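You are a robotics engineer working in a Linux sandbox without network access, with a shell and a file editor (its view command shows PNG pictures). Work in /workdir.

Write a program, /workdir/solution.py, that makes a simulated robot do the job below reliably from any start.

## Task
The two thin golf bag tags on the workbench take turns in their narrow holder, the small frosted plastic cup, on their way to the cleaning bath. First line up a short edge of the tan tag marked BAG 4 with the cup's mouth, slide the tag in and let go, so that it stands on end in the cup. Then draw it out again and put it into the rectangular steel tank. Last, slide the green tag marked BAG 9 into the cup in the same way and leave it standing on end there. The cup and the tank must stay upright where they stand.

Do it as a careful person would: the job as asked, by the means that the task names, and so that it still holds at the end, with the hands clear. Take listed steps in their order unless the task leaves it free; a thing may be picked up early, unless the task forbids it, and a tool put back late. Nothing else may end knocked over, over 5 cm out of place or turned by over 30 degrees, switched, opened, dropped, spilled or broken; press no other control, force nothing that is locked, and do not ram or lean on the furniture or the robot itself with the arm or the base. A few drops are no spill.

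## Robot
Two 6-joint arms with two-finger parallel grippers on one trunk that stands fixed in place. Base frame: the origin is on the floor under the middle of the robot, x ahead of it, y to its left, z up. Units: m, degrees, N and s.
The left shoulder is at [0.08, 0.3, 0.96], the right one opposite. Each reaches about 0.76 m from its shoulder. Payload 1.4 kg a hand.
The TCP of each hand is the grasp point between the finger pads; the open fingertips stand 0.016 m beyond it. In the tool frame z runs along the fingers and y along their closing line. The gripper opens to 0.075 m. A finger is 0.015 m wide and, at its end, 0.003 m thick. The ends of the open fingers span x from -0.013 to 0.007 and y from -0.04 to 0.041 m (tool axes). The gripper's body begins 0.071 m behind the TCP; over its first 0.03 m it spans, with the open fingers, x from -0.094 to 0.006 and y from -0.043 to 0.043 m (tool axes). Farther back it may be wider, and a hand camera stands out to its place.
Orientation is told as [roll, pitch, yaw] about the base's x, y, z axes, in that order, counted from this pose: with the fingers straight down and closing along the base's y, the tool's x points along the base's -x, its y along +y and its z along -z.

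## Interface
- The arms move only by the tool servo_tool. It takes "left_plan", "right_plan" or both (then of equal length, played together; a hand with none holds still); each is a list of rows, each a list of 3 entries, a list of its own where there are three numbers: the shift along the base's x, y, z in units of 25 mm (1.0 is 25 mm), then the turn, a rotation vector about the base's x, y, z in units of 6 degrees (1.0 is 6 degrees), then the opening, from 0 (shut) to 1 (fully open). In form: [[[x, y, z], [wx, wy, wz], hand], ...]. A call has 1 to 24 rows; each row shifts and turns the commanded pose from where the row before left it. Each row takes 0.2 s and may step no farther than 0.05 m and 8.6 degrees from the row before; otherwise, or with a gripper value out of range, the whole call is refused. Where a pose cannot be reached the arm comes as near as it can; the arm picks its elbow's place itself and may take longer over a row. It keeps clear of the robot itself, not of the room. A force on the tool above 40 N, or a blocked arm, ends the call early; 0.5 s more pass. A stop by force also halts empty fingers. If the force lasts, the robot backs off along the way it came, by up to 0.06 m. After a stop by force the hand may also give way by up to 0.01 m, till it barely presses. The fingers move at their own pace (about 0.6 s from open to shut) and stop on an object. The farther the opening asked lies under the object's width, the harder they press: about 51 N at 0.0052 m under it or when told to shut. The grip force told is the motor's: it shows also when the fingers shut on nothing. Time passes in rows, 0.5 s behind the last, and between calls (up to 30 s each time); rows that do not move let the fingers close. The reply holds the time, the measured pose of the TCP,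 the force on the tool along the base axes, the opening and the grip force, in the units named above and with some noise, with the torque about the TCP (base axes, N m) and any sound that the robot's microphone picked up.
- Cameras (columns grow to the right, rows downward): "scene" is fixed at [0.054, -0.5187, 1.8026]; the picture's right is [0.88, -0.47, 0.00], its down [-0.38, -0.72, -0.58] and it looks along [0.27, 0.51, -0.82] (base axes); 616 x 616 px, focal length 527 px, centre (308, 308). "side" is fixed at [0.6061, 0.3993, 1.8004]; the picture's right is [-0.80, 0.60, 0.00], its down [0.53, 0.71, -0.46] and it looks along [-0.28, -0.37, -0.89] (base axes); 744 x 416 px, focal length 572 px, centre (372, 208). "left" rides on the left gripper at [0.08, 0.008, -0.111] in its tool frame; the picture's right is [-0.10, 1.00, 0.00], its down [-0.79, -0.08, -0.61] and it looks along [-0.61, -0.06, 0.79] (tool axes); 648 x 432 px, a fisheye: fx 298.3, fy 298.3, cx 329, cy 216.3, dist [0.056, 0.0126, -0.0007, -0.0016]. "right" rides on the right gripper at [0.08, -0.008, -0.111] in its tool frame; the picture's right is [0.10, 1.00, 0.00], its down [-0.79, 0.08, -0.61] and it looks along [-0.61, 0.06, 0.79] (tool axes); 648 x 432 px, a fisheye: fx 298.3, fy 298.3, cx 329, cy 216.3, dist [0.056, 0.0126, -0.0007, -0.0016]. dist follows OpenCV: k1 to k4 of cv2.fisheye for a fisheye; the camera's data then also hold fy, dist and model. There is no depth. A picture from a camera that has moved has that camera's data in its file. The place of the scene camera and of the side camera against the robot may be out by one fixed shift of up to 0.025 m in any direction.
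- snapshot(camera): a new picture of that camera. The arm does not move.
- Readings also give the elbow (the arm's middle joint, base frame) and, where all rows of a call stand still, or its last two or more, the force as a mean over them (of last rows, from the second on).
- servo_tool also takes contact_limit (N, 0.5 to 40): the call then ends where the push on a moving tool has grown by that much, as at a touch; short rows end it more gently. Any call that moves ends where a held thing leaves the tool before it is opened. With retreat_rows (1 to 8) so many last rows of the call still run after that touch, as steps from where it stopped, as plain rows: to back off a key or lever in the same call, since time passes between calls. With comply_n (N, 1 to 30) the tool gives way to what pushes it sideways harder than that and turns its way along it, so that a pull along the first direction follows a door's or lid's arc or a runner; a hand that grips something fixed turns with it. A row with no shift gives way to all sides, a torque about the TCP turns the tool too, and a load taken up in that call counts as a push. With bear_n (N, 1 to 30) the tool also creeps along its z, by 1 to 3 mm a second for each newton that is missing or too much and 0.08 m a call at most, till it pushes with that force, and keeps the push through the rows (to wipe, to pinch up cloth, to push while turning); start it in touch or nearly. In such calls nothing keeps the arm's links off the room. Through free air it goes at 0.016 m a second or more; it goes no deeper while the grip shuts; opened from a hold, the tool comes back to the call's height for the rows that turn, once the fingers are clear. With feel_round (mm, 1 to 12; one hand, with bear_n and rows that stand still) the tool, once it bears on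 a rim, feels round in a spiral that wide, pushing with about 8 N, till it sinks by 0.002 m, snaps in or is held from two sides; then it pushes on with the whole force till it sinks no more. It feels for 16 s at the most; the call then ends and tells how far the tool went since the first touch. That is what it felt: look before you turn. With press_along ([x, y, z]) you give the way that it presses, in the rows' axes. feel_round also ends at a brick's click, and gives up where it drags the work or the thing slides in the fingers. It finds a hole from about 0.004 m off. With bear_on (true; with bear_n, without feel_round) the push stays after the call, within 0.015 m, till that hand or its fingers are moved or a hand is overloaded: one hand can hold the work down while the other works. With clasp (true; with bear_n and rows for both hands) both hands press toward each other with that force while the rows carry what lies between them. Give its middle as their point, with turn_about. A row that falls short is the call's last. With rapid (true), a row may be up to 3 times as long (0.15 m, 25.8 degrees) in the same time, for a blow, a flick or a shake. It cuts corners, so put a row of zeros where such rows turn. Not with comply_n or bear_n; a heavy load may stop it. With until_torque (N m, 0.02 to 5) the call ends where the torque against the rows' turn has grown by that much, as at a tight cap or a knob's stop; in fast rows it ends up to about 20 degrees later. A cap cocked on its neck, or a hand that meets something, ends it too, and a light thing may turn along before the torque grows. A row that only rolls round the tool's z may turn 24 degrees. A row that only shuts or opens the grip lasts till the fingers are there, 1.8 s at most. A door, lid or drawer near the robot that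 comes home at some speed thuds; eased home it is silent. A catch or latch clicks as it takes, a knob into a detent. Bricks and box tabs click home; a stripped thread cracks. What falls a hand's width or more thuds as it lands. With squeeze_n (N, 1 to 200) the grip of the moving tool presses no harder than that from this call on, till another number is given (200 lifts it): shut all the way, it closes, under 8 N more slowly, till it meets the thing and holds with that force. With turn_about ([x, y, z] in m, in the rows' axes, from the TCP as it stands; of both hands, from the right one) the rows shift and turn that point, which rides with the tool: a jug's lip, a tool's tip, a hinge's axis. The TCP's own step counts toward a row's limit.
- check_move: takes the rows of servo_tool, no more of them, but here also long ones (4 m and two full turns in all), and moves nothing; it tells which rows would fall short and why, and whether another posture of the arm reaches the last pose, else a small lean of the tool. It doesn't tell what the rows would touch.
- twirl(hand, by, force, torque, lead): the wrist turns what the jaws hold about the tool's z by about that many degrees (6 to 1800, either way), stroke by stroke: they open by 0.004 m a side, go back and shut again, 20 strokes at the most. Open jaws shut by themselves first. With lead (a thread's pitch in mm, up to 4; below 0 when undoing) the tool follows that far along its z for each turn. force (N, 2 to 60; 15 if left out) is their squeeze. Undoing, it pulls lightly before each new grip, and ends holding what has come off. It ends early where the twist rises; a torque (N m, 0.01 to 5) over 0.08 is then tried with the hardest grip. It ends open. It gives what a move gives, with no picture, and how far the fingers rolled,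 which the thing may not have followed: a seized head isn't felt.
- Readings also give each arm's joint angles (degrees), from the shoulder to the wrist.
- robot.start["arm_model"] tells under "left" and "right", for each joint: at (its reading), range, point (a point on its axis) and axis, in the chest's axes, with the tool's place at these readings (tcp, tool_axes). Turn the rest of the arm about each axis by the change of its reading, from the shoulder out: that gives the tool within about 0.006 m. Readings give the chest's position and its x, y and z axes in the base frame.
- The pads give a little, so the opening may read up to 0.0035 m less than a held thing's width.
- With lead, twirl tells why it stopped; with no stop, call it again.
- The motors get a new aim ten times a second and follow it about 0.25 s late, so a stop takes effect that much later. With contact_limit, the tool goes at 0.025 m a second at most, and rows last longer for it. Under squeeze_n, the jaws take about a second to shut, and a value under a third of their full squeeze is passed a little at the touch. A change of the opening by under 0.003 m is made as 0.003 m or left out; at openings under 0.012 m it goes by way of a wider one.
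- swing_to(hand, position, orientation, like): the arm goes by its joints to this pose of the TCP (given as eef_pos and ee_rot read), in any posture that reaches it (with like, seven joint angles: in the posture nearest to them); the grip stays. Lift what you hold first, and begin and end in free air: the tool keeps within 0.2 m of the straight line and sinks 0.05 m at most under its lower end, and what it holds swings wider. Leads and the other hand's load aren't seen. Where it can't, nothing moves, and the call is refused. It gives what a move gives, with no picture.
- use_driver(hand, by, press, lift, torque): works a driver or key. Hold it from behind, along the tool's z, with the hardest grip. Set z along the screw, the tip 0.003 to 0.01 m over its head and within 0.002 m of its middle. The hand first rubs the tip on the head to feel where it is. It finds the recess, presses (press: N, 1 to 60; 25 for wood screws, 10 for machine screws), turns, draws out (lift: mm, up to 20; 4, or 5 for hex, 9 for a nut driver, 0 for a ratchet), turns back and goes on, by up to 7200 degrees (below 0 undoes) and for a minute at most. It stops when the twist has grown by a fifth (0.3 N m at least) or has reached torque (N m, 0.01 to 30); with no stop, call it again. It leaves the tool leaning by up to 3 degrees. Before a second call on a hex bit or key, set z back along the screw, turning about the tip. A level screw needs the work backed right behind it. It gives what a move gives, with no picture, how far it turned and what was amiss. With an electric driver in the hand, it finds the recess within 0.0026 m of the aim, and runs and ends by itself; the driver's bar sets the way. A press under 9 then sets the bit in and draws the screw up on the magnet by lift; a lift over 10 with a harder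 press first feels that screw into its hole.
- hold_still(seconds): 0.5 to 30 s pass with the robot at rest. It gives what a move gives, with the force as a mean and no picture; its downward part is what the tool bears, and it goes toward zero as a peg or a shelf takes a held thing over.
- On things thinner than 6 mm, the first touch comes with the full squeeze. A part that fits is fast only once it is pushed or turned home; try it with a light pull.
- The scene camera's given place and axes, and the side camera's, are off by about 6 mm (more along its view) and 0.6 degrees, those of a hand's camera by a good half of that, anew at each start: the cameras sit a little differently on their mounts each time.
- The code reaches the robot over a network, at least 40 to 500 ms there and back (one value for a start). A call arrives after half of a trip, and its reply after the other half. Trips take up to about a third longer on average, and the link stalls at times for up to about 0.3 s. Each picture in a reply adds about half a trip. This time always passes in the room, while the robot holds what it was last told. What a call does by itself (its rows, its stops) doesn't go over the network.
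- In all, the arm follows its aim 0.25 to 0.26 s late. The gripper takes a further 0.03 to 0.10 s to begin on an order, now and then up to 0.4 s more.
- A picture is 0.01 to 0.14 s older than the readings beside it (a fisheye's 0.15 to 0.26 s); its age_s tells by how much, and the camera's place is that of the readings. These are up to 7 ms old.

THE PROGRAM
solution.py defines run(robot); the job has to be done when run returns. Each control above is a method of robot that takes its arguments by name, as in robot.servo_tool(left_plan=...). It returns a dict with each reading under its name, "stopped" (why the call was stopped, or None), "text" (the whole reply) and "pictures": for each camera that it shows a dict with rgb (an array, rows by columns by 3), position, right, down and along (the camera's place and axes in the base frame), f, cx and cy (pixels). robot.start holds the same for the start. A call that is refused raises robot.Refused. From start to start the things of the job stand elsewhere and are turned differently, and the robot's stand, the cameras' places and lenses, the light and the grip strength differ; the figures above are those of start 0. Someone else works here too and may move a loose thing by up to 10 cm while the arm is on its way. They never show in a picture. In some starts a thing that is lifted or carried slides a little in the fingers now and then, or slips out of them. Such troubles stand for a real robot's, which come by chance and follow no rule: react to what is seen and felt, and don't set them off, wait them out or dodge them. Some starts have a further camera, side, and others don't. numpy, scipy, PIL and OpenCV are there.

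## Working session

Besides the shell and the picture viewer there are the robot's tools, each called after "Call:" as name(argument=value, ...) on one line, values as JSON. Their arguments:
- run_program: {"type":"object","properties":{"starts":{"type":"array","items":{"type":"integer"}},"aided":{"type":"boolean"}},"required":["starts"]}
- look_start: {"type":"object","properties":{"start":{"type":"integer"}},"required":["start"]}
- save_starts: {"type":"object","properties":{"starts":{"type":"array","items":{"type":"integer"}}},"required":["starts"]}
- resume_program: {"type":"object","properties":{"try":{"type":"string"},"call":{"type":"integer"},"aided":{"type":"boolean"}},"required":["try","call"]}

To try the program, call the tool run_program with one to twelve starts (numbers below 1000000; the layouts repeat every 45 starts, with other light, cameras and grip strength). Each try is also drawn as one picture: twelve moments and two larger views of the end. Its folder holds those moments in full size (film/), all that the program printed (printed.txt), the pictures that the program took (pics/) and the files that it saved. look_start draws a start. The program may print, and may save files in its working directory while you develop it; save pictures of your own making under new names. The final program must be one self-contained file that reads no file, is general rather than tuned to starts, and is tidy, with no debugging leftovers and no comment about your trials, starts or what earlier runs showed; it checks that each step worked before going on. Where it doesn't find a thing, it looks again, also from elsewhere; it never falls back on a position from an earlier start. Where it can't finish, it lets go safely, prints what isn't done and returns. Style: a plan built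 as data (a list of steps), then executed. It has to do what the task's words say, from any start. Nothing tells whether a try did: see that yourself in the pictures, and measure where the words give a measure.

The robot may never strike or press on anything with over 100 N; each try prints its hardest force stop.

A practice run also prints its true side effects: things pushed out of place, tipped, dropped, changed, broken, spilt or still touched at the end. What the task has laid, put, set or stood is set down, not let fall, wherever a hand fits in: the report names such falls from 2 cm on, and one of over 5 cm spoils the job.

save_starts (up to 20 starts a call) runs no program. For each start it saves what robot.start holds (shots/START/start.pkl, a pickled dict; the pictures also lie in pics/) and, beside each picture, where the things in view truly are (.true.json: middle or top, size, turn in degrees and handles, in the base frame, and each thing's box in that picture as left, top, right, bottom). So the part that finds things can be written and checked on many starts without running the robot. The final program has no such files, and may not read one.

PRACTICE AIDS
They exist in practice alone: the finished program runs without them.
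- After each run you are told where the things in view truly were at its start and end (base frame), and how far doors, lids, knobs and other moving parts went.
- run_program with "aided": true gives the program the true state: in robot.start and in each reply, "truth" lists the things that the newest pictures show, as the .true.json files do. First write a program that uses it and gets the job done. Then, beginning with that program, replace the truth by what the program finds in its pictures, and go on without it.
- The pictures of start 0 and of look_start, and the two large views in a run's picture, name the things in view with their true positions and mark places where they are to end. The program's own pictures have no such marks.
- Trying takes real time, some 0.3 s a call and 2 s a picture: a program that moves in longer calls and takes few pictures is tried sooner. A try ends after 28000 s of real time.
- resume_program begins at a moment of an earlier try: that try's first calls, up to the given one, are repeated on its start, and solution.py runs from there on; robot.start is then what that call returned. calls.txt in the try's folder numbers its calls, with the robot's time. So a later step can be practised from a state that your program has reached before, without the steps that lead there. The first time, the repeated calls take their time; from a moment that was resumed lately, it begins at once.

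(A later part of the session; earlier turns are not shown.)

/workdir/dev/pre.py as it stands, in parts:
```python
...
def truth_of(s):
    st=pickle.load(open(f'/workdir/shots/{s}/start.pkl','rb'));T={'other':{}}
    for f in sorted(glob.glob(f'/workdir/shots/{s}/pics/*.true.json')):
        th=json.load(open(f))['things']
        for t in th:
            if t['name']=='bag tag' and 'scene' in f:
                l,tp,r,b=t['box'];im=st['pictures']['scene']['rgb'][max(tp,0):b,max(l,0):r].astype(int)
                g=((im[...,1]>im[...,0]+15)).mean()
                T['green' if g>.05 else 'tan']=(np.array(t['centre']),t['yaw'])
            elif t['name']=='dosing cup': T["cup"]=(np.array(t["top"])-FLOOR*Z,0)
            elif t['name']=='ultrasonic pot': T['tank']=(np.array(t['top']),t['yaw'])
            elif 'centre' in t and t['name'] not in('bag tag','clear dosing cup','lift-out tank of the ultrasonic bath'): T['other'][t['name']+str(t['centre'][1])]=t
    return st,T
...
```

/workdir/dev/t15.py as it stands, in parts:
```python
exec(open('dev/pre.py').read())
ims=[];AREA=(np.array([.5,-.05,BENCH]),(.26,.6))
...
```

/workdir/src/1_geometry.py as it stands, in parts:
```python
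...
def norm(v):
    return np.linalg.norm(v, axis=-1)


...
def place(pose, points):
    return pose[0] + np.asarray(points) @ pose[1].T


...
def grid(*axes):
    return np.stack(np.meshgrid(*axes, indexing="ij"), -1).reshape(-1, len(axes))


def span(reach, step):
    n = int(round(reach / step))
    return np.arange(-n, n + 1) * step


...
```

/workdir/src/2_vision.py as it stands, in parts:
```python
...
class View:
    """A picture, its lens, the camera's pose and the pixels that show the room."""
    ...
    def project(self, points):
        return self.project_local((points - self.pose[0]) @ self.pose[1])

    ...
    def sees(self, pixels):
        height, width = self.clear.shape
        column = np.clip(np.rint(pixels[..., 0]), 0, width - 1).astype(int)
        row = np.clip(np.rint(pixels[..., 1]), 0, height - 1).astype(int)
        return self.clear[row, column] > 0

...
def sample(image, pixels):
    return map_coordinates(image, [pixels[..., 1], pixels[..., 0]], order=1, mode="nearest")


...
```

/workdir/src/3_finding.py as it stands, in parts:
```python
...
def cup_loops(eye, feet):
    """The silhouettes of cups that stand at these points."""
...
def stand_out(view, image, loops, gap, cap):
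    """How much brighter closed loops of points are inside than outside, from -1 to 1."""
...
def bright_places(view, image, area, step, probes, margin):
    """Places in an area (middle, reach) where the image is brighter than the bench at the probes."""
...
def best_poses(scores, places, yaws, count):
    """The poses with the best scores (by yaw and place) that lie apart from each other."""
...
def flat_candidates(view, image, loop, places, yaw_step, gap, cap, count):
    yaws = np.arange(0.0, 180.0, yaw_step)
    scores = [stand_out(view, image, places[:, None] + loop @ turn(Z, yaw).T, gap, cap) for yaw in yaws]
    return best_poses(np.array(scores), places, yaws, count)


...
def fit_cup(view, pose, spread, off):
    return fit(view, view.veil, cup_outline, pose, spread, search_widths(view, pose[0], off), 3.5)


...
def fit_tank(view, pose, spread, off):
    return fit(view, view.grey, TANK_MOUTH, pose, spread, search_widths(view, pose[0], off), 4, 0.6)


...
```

View /workdir/dev/v.png

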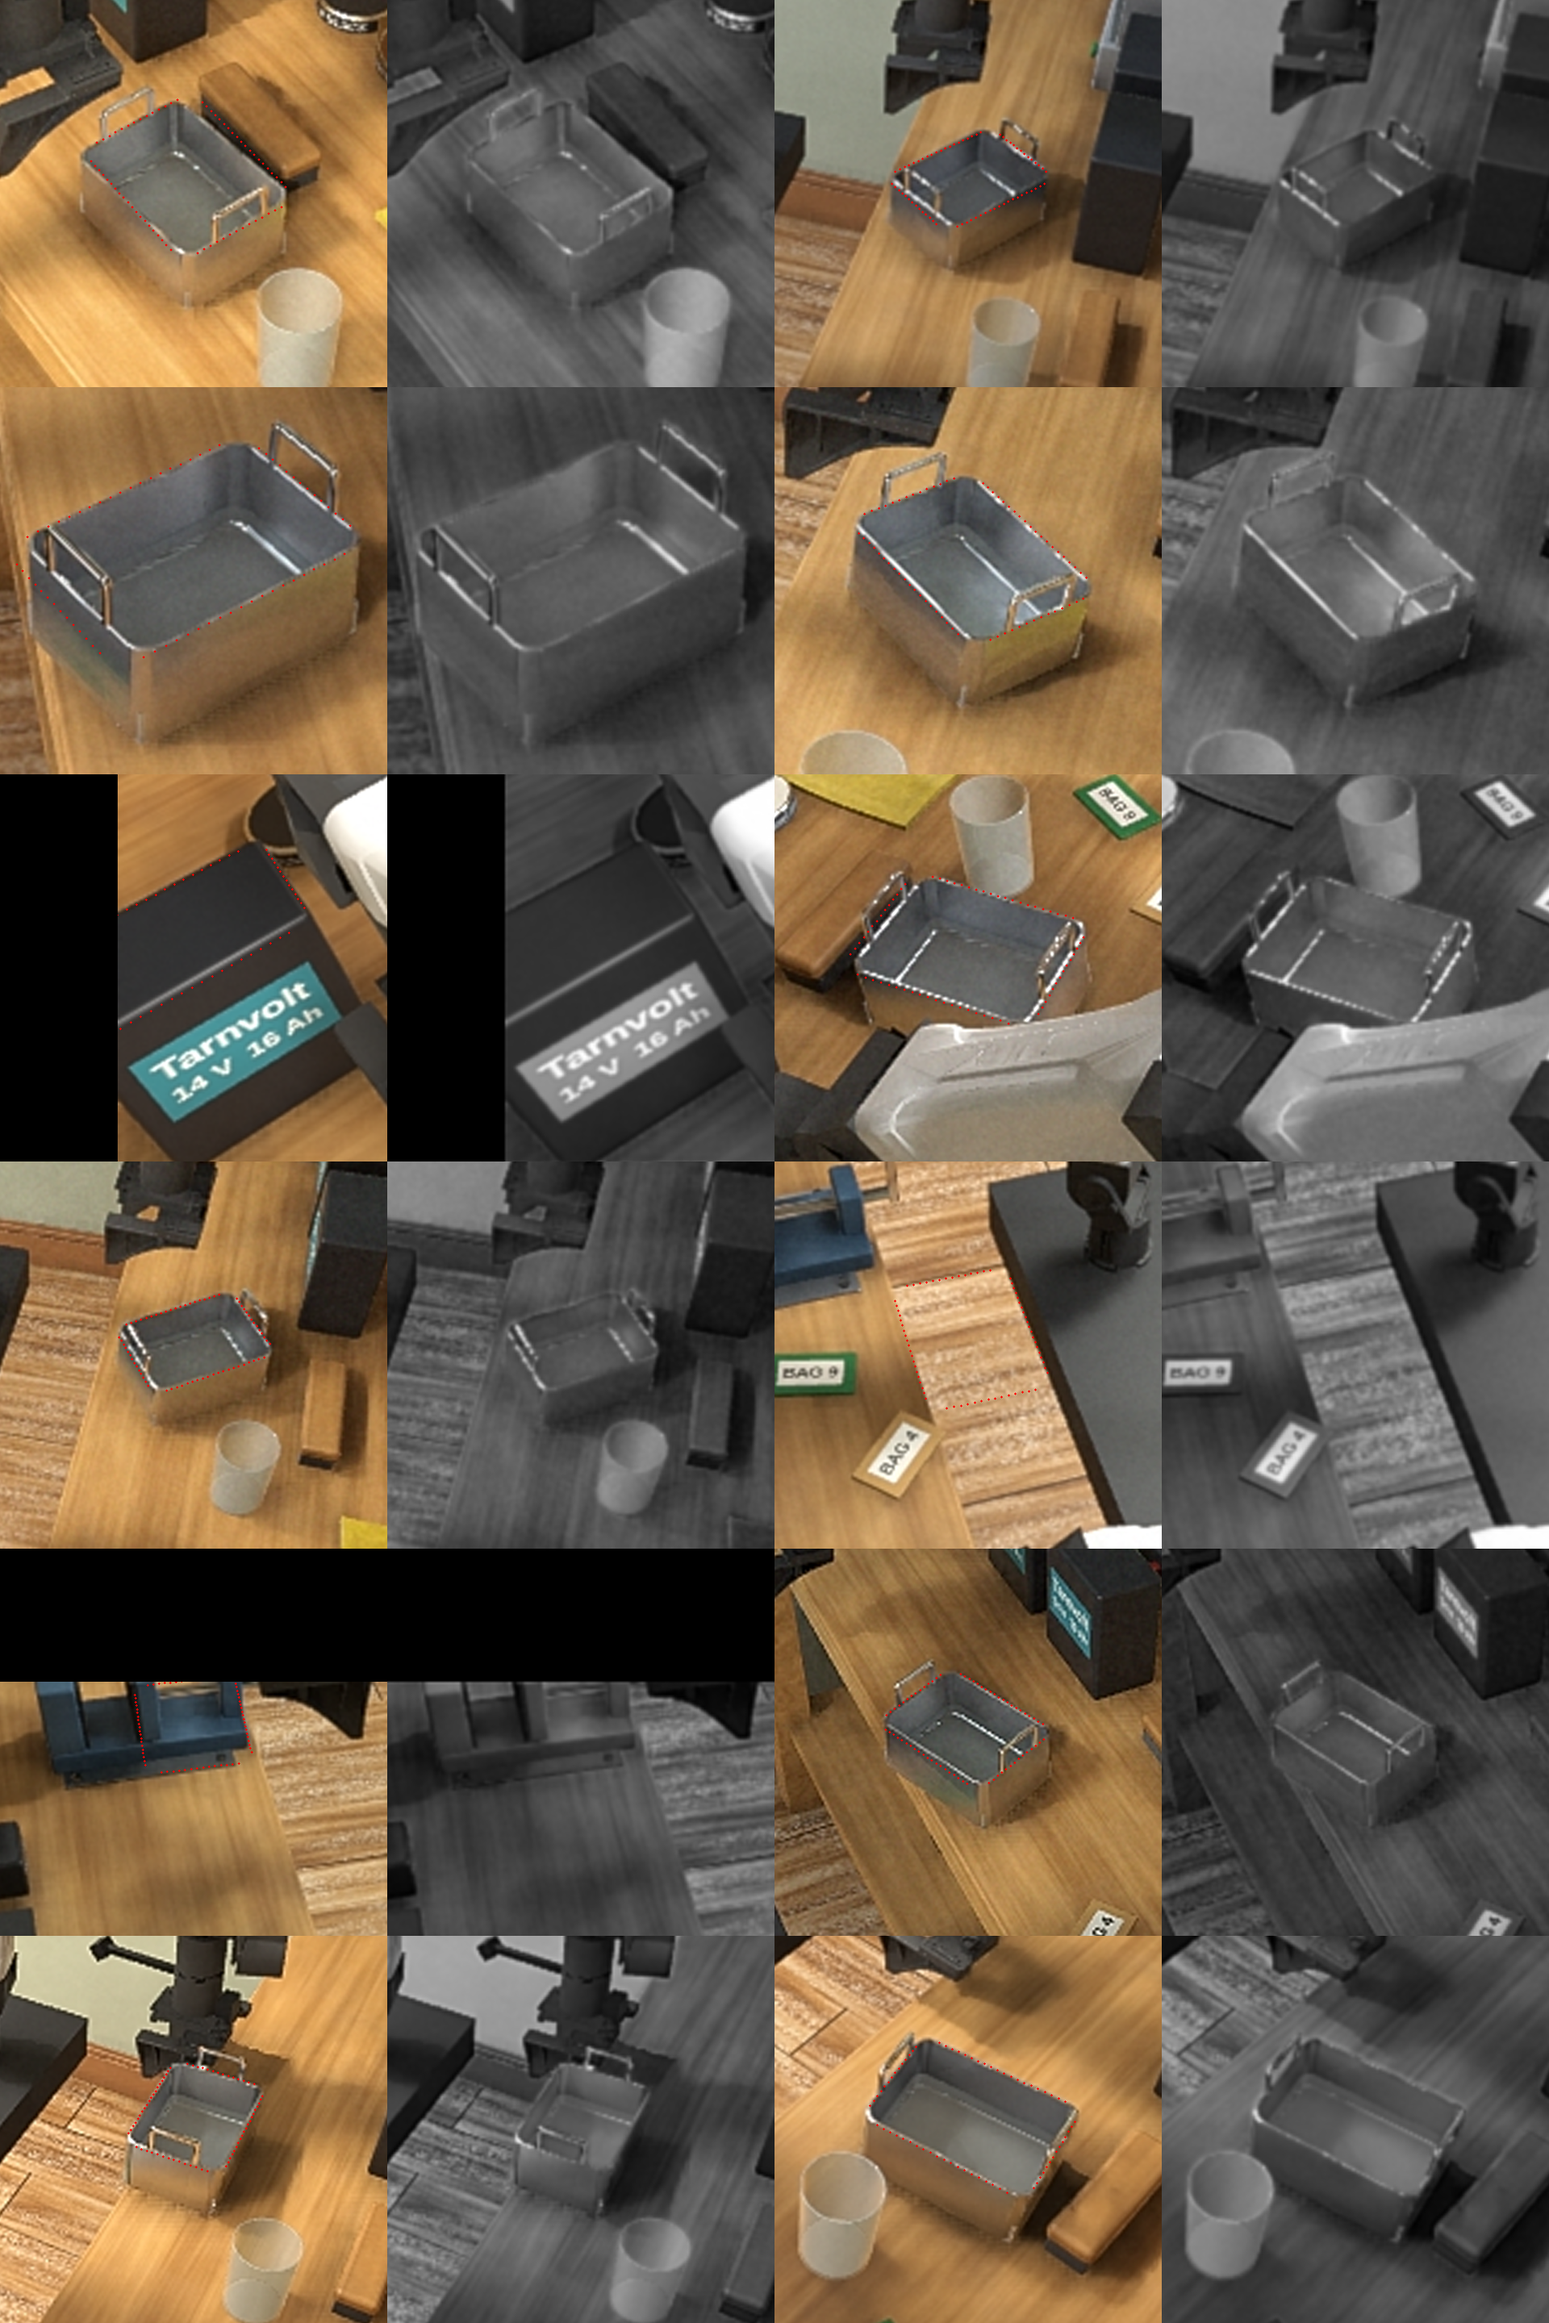

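```bash
cd /workdir; cat > dev/t14.py <<'E'
exec(open('dev/pre.py').read())
AREA=(np.array([.5,-.05,BENCH]),(.26,.6))
MOUTH=grid(span(.06,.015),span(.04,.01),[TANK_HEIGHT])
out=[]
for s in range(int(sys.argv[1]),int(sys.argv[2])):
    st,T=truth_of(s)
    for c in('scene','side'):
        view=View(st['pictures'][c]);area=AREA;doubt=(.012,1)
        places = bright_places(view, view.veil, area, 0.004, FLOOR_LOOP[::4] * [0.6, 0.6, 1], 5)
        s1=stand_out(view, view.veil, cup_loops(view.pose[0], places), 0.004, 10);s2=stand_out(view, view.veil, places[:, None] + FLOOR_LOOP, 0.004, 10)
        spread = [0.01, 0.01, doubt[0], doubt[1], doubt[1], 1]
        for pose in best_poses(((2*s1+s2)/3)[None], places, [0.0], 5):
            k=norm(places-pose[0]).argmin();p,seen,m=fit_cup(view, pose, spread, 0.006)
            u=view.project(place(p,grid(span(.015,.005),span(.015,.005),[.09])));u2=view.project(place(p,grid(span(.015,.005),span(.015,.005),[.004])))
            out.append(('cup',s,c,norm(pose[0][:2]-T['cup'][0][:2])<.06,s1[k],s2[k],m.sum()/max(seen.sum(),.65*len(m)),m[:72].mean(),m[72:].mean(),np.median(sample(view.veil,u)),np.median(sample(view.veil,u2)),np.median(sample(view.grey,u)),np.median(sample(view.grey,u2))))
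        steel = np.minimum(view.grey + 60, view.blue - 15)
        places = bright_places(view, steel, area, 0.008, grid([-0.025, 0.025], [-0.025, 0.025], [TANK_HEIGHT]), 20)
        for pose in flat_candidates(view, view.grey, TANK_LOOP, places, 6, 0.007, 20, 4):
            s1=stand_out(view,view.grey,place(pose,TANK_LOOP),.007,20);p,seen,m=fit_tank(view,pose,[.01,.01,.006,1,1,4],.008)
            u=view.project(place(pose,MOUTH));u=u[view.sees(u)]
            g=100*np.log((sample(view.blue,u)+8)/(sample(view.red,u)+8))
            out.append(('tank',s,c,norm(pose[0][:2]-T['tank'][0][:2])<.06,s1,0,m.sum()/max(seen.sum(),.65*len(m)),np.percentile(g,20),np.median(g),np.percentile(g,80),np.median(sample(view.blue,u)),0,0))
pickle.dump(out,open(f'dev/o{sys.argv[1]}.pkl','wb'))
E
(python3 dev/t14.py 0 30 & python3 dev/t14.py 30 60; wait); cat > dev/t16.py <<'E'
import pickle,numpy as np
np.set_printoptions(precision=2,suppress=True,linewidth=200)
o=pickle.load(open('dev/o0.pkl','rb'))+pickle.load(open('dev/o30.pkl','rb'))
for nm in('cup','tank'):
    seen=set();T=[];F=[]
    for x in o:
        if x[0]!=nm: continue
        if x[3]:
            if x[1:3] not in seen: T.append(x);seen.add(x[1:3])
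        else: F.append(x)
    key=lambda x:x[4]*x[6]
    print(nm,len(T),'true low')
    for x in sorted(T,key=key)[:14]: print(x[1:3],np.array(x[4:]),round(key(x),2))
    print('range',np.percentile([x[4:] for x in T],[0,3,50,97,100],axis=0))
    print('false high')
    for x in sorted(F,key=key)[::-1][:14]: print(x[1:3],np.array(x[4:]),round(key(x),2))
E
python3 dev/t16.py
```

```text
cup 120 true low
(33, 'scene') [  0.61   0.93   0.81   0.86   0.72  18.5   46.76 -44.5  -17.79] 0.5
(44, 'side') [  0.55   0.98   0.91   1.     0.72  15.27  33.8  -49.33 -28.64] 0.5
(58, 'scene') [  0.56   0.98   0.91   0.89   0.94  15.97  38.75 -41.74 -18.97] 0.51
(25, 'scene') [  0.61   0.98   0.9    1.     0.69  12.07  53.36 -51.87 -18.53] 0.55
(53, 'side') [  0.64   0.84   0.89   0.83   1.    32.39  35.64 -23.77 -20.77] 0.57
(36, 'scene') [  0.76   0.77   0.85   0.78   1.    36.54  41.78 -16.7  -13.43] 0.64
(50, 'side') [  0.79   0.88   0.82   0.96   0.56  14.79  33.59 -47.63 -27.29] 0.65
(38, 'side') [  1.     0.78   0.66   0.49   1.    29.85  47.01 -36.98 -20.13] 0.66
(22, 'side') [  1.     0.83   0.68   0.51   1.    47.5   64.01 -27.31 -14.94] 0.67
(7, 'side') [  1.     0.75   0.68   0.51   1.    58.46  71.97 -21.66  -9.4 ] 0.68
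(29, 'scene') [  0.75   0.99   0.92   0.99   0.78  10.17  55.6  -55.68 -23.69] 0.68
(40, 'scene') [  0.77   0.9    0.9    1.     0.69  17.28  41.13 -48.68 -25.46] 0.69
(4, 'side') [  1.     0.89   0.7    0.56   1.    53.23  63.12 -18.96 -10.55] 0.7
(39, 'side') [  1.     0.77   0.71   0.57   1.    44.94  58.59 -26.65 -15.81] 0.71
range [[  0.55   0.6    0.66   0.49   0.56 -17.18  13.95 -85.13 -50.86]
 [  0.63   0.71   0.71   0.56   0.72   5.55  27.24 -56.94 -32.98]
 [  1.     0.87   0.97   0.99   1.    33.51  48.44 -31.56 -17.69]
 [  1.     1.     1.     1.     1.    64.15  76.6  -13.54  -6.  ]
 [  1.     1.     1.     1.     1.    81.45  91.04  -6.35  -3.69]]
false high
(36, 'scene') [ 0.78  0.19  0.85  0.72  0.22 93.29 92.49 -5.52 -5.56] 0.67
(50, 'side') [  0.78   0.19   0.73   0.61   0.19  81.15  73.53 -14.17 -15.11] 0.57
(15, 'side') [  0.71   0.31   0.74   0.9    0.42  12.73 -16.22 -19.1  -94.14] 0.53
(16, 'side') [   0.71    0.69    0.61    0.53    0.78  -23.55   19.22 -108.38  -16.07] 0.44
(26, 'side') [  0.81   0.45   0.54   0.44   0.72   6.93  15.11 -27.48  -7.3 ] 0.43
(35, 'side') [  0.6    0.71   0.7    0.74   0.64  -8.62  82.5  -81.08 -14.94] 0.42
(48, 'side') [  0.62   0.49   0.66   0.72   0.53  14.82 -11.51 -13.62 -84.67] 0.41
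(37, 'side') [ 0.82  0.83  0.48  0.28  0.89 71.11 75.24  0.    0.  ] 0.4
(44, 'side') [  0.62   0.62   0.62   0.62   0.61  13.29  15.71 -56.16 -53.66] 0.39
(27, 'side') [  0.65   0.52   0.59   0.49   0.81  29.04  45.69 -36.79   0.  ] 0.38
(38, 'side') [  0.75   0.47   0.5    0.42   0.67  32.57  27.25 -29.08 -24.41] 0.38
(18, 'scene') [  0.62   0.35   0.58   0.57   0.61  28.02  35.28 -13.92  -8.21] 0.36
(26, 'side') [ 0.78  0.54  0.46  0.33  0.72 73.78 86.53 -0.14 -1.88] 0.36
(15, 'side') [  0.51   0.88   0.7    0.65   0.81  22.25  25.39 -48.89 -47.13] 0.36
tank 119 true low
(42, 'side') [  0.66   0.     0.72 -13.07 -10.7   -2.98  79.35   0.     0.  ] 0.48
(47, 'side') [  0.72   0.     0.76 -19.99  -6.95  -3.71  76.96   0.     0.  ] 0.55
(2, 'side') [  0.75   0.     0.75 -22.13  -4.1   -0.79  82.11   0.     0.  ] 0.56
(31, 'side') [  0.73   0.     0.78  -6.52  -4.09  -0.24 124.3    0.     0.  ] 0.57
(53, 'side') [  0.77   0.     0.75 -11.01  -6.61  -2.48  72.74   0.     0.  ] 0.57
(59, 'side') [ 0.79  0.    0.82 10.5  17.54 24.14 74.88  0.    0.  ] 0.65
(28, 'scene') [  0.76   0.     0.87 -26.35 -22.47 -13.06  65.75   0.     0.  ] 0.66
(59, 'scene') [  0.79   0.     0.91   0.79   3.41   6.99 114.68   0.     0.  ] 0.72
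(50, 'scene') [  0.81   0.     0.91 -10.33  -3.47  -1.38  79.5    0.     0.  ] 0.74
(10, 'side') [ 0.79  0.    1.    7.81 10.08 10.85 96.79  0.    0.  ] 0.79
(35, 'scene') [ 0.88  0.    0.91 -7.57 -0.07  2.99 84.46  0.    0.  ] 0.81
(15, 'scene') [  0.87   0.     0.94 -22.69 -20.77  -9.22  85.46   0.     0.  ] 0.82
(22, 'scene') [  0.93   0.     0.88 -21.76 -19.82 -12.9   78.02   0.     0.  ] 0.82
(17, 'side') [  0.88   0.     0.96 -10.07   0.55   3.94  78.03   0.     0.  ] 0.84
range [[  0.66   0.     0.72 -44.71 -40.11 -34.7   54.29   0.     0.  ]
 [  0.76   0.     0.77 -22.39 -20.26 -11.7   65.63   0.     0.  ]
 [  0.98   0.     1.    -7.04  -2.52   1.28  82.11   0.     0.  ]
 [  1.     0.     1.     4.66   8.49  11.83 114.02   0.     0.  ]
 [  1.     0.     1.    10.5   17.54  24.14 141.05   0.     0.  ]]
false high
(29, 'side') [ 0.96  0.    0.99 -5.98 -2.82 -0.71 44.99  0.    0.  ] 0.94
(49, 'side') [  0.81   0.     0.96 -32.42 -11.93  60.1   54.5    0.     0.  ] 0.78
(57, 'side') [ 0.9   0.    0.84 -5.36 -3.61 -2.07 35.1   0.    0.  ] 0.76
(10, 'scene') [ 0.85  0.    0.89 24.47 31.99 36.17 60.81  0.    0.  ] 0.76
(42, 'scene') [  0.82   0.     0.9  -24.95 -14.79  -9.06  34.26   0.     0.  ] 0.74
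(37, 'side') [  0.79   0.     0.93 -21.29 -10.37  -6.84  42.15   0.     0.  ] 0.73
(58, 'side') [ 0.76  0.    0.96  5.34  7.99  9.69 47.79  0.    0.  ] 0.73
(26, 'side') [ 0.82  0.    0.87 -7.73 -1.45  2.95 45.32  0.    0.  ] 0.71
(41, 'side') [  0.8    0.     0.88 -38.03 -19.05 -11.53  34.8    0.     0.  ] 0.71
(31, 'side') [ 0.82  0.    0.85  7.48 16.65 24.47 50.36  0.    0.  ] 0.69
(20, 'side') [  0.78   0.     0.88 -40.92 -23.5  -16.7   45.36   0.     0.  ] 0.69
(59, 'scene') [  0.87   0.     0.79 -22.96  -2.36   1.52  53.58   0.     0.  ] 0.69
(39, 'side') [  0.74   0.     0.93 -46.57 -12.94  -9.55  44.22   0.     0.  ] 0.69
(58, 'side') [  0.75   0.     0.91 -28.93  -9.19  -3.01  45.39   0.     0.  ] 0.68
```

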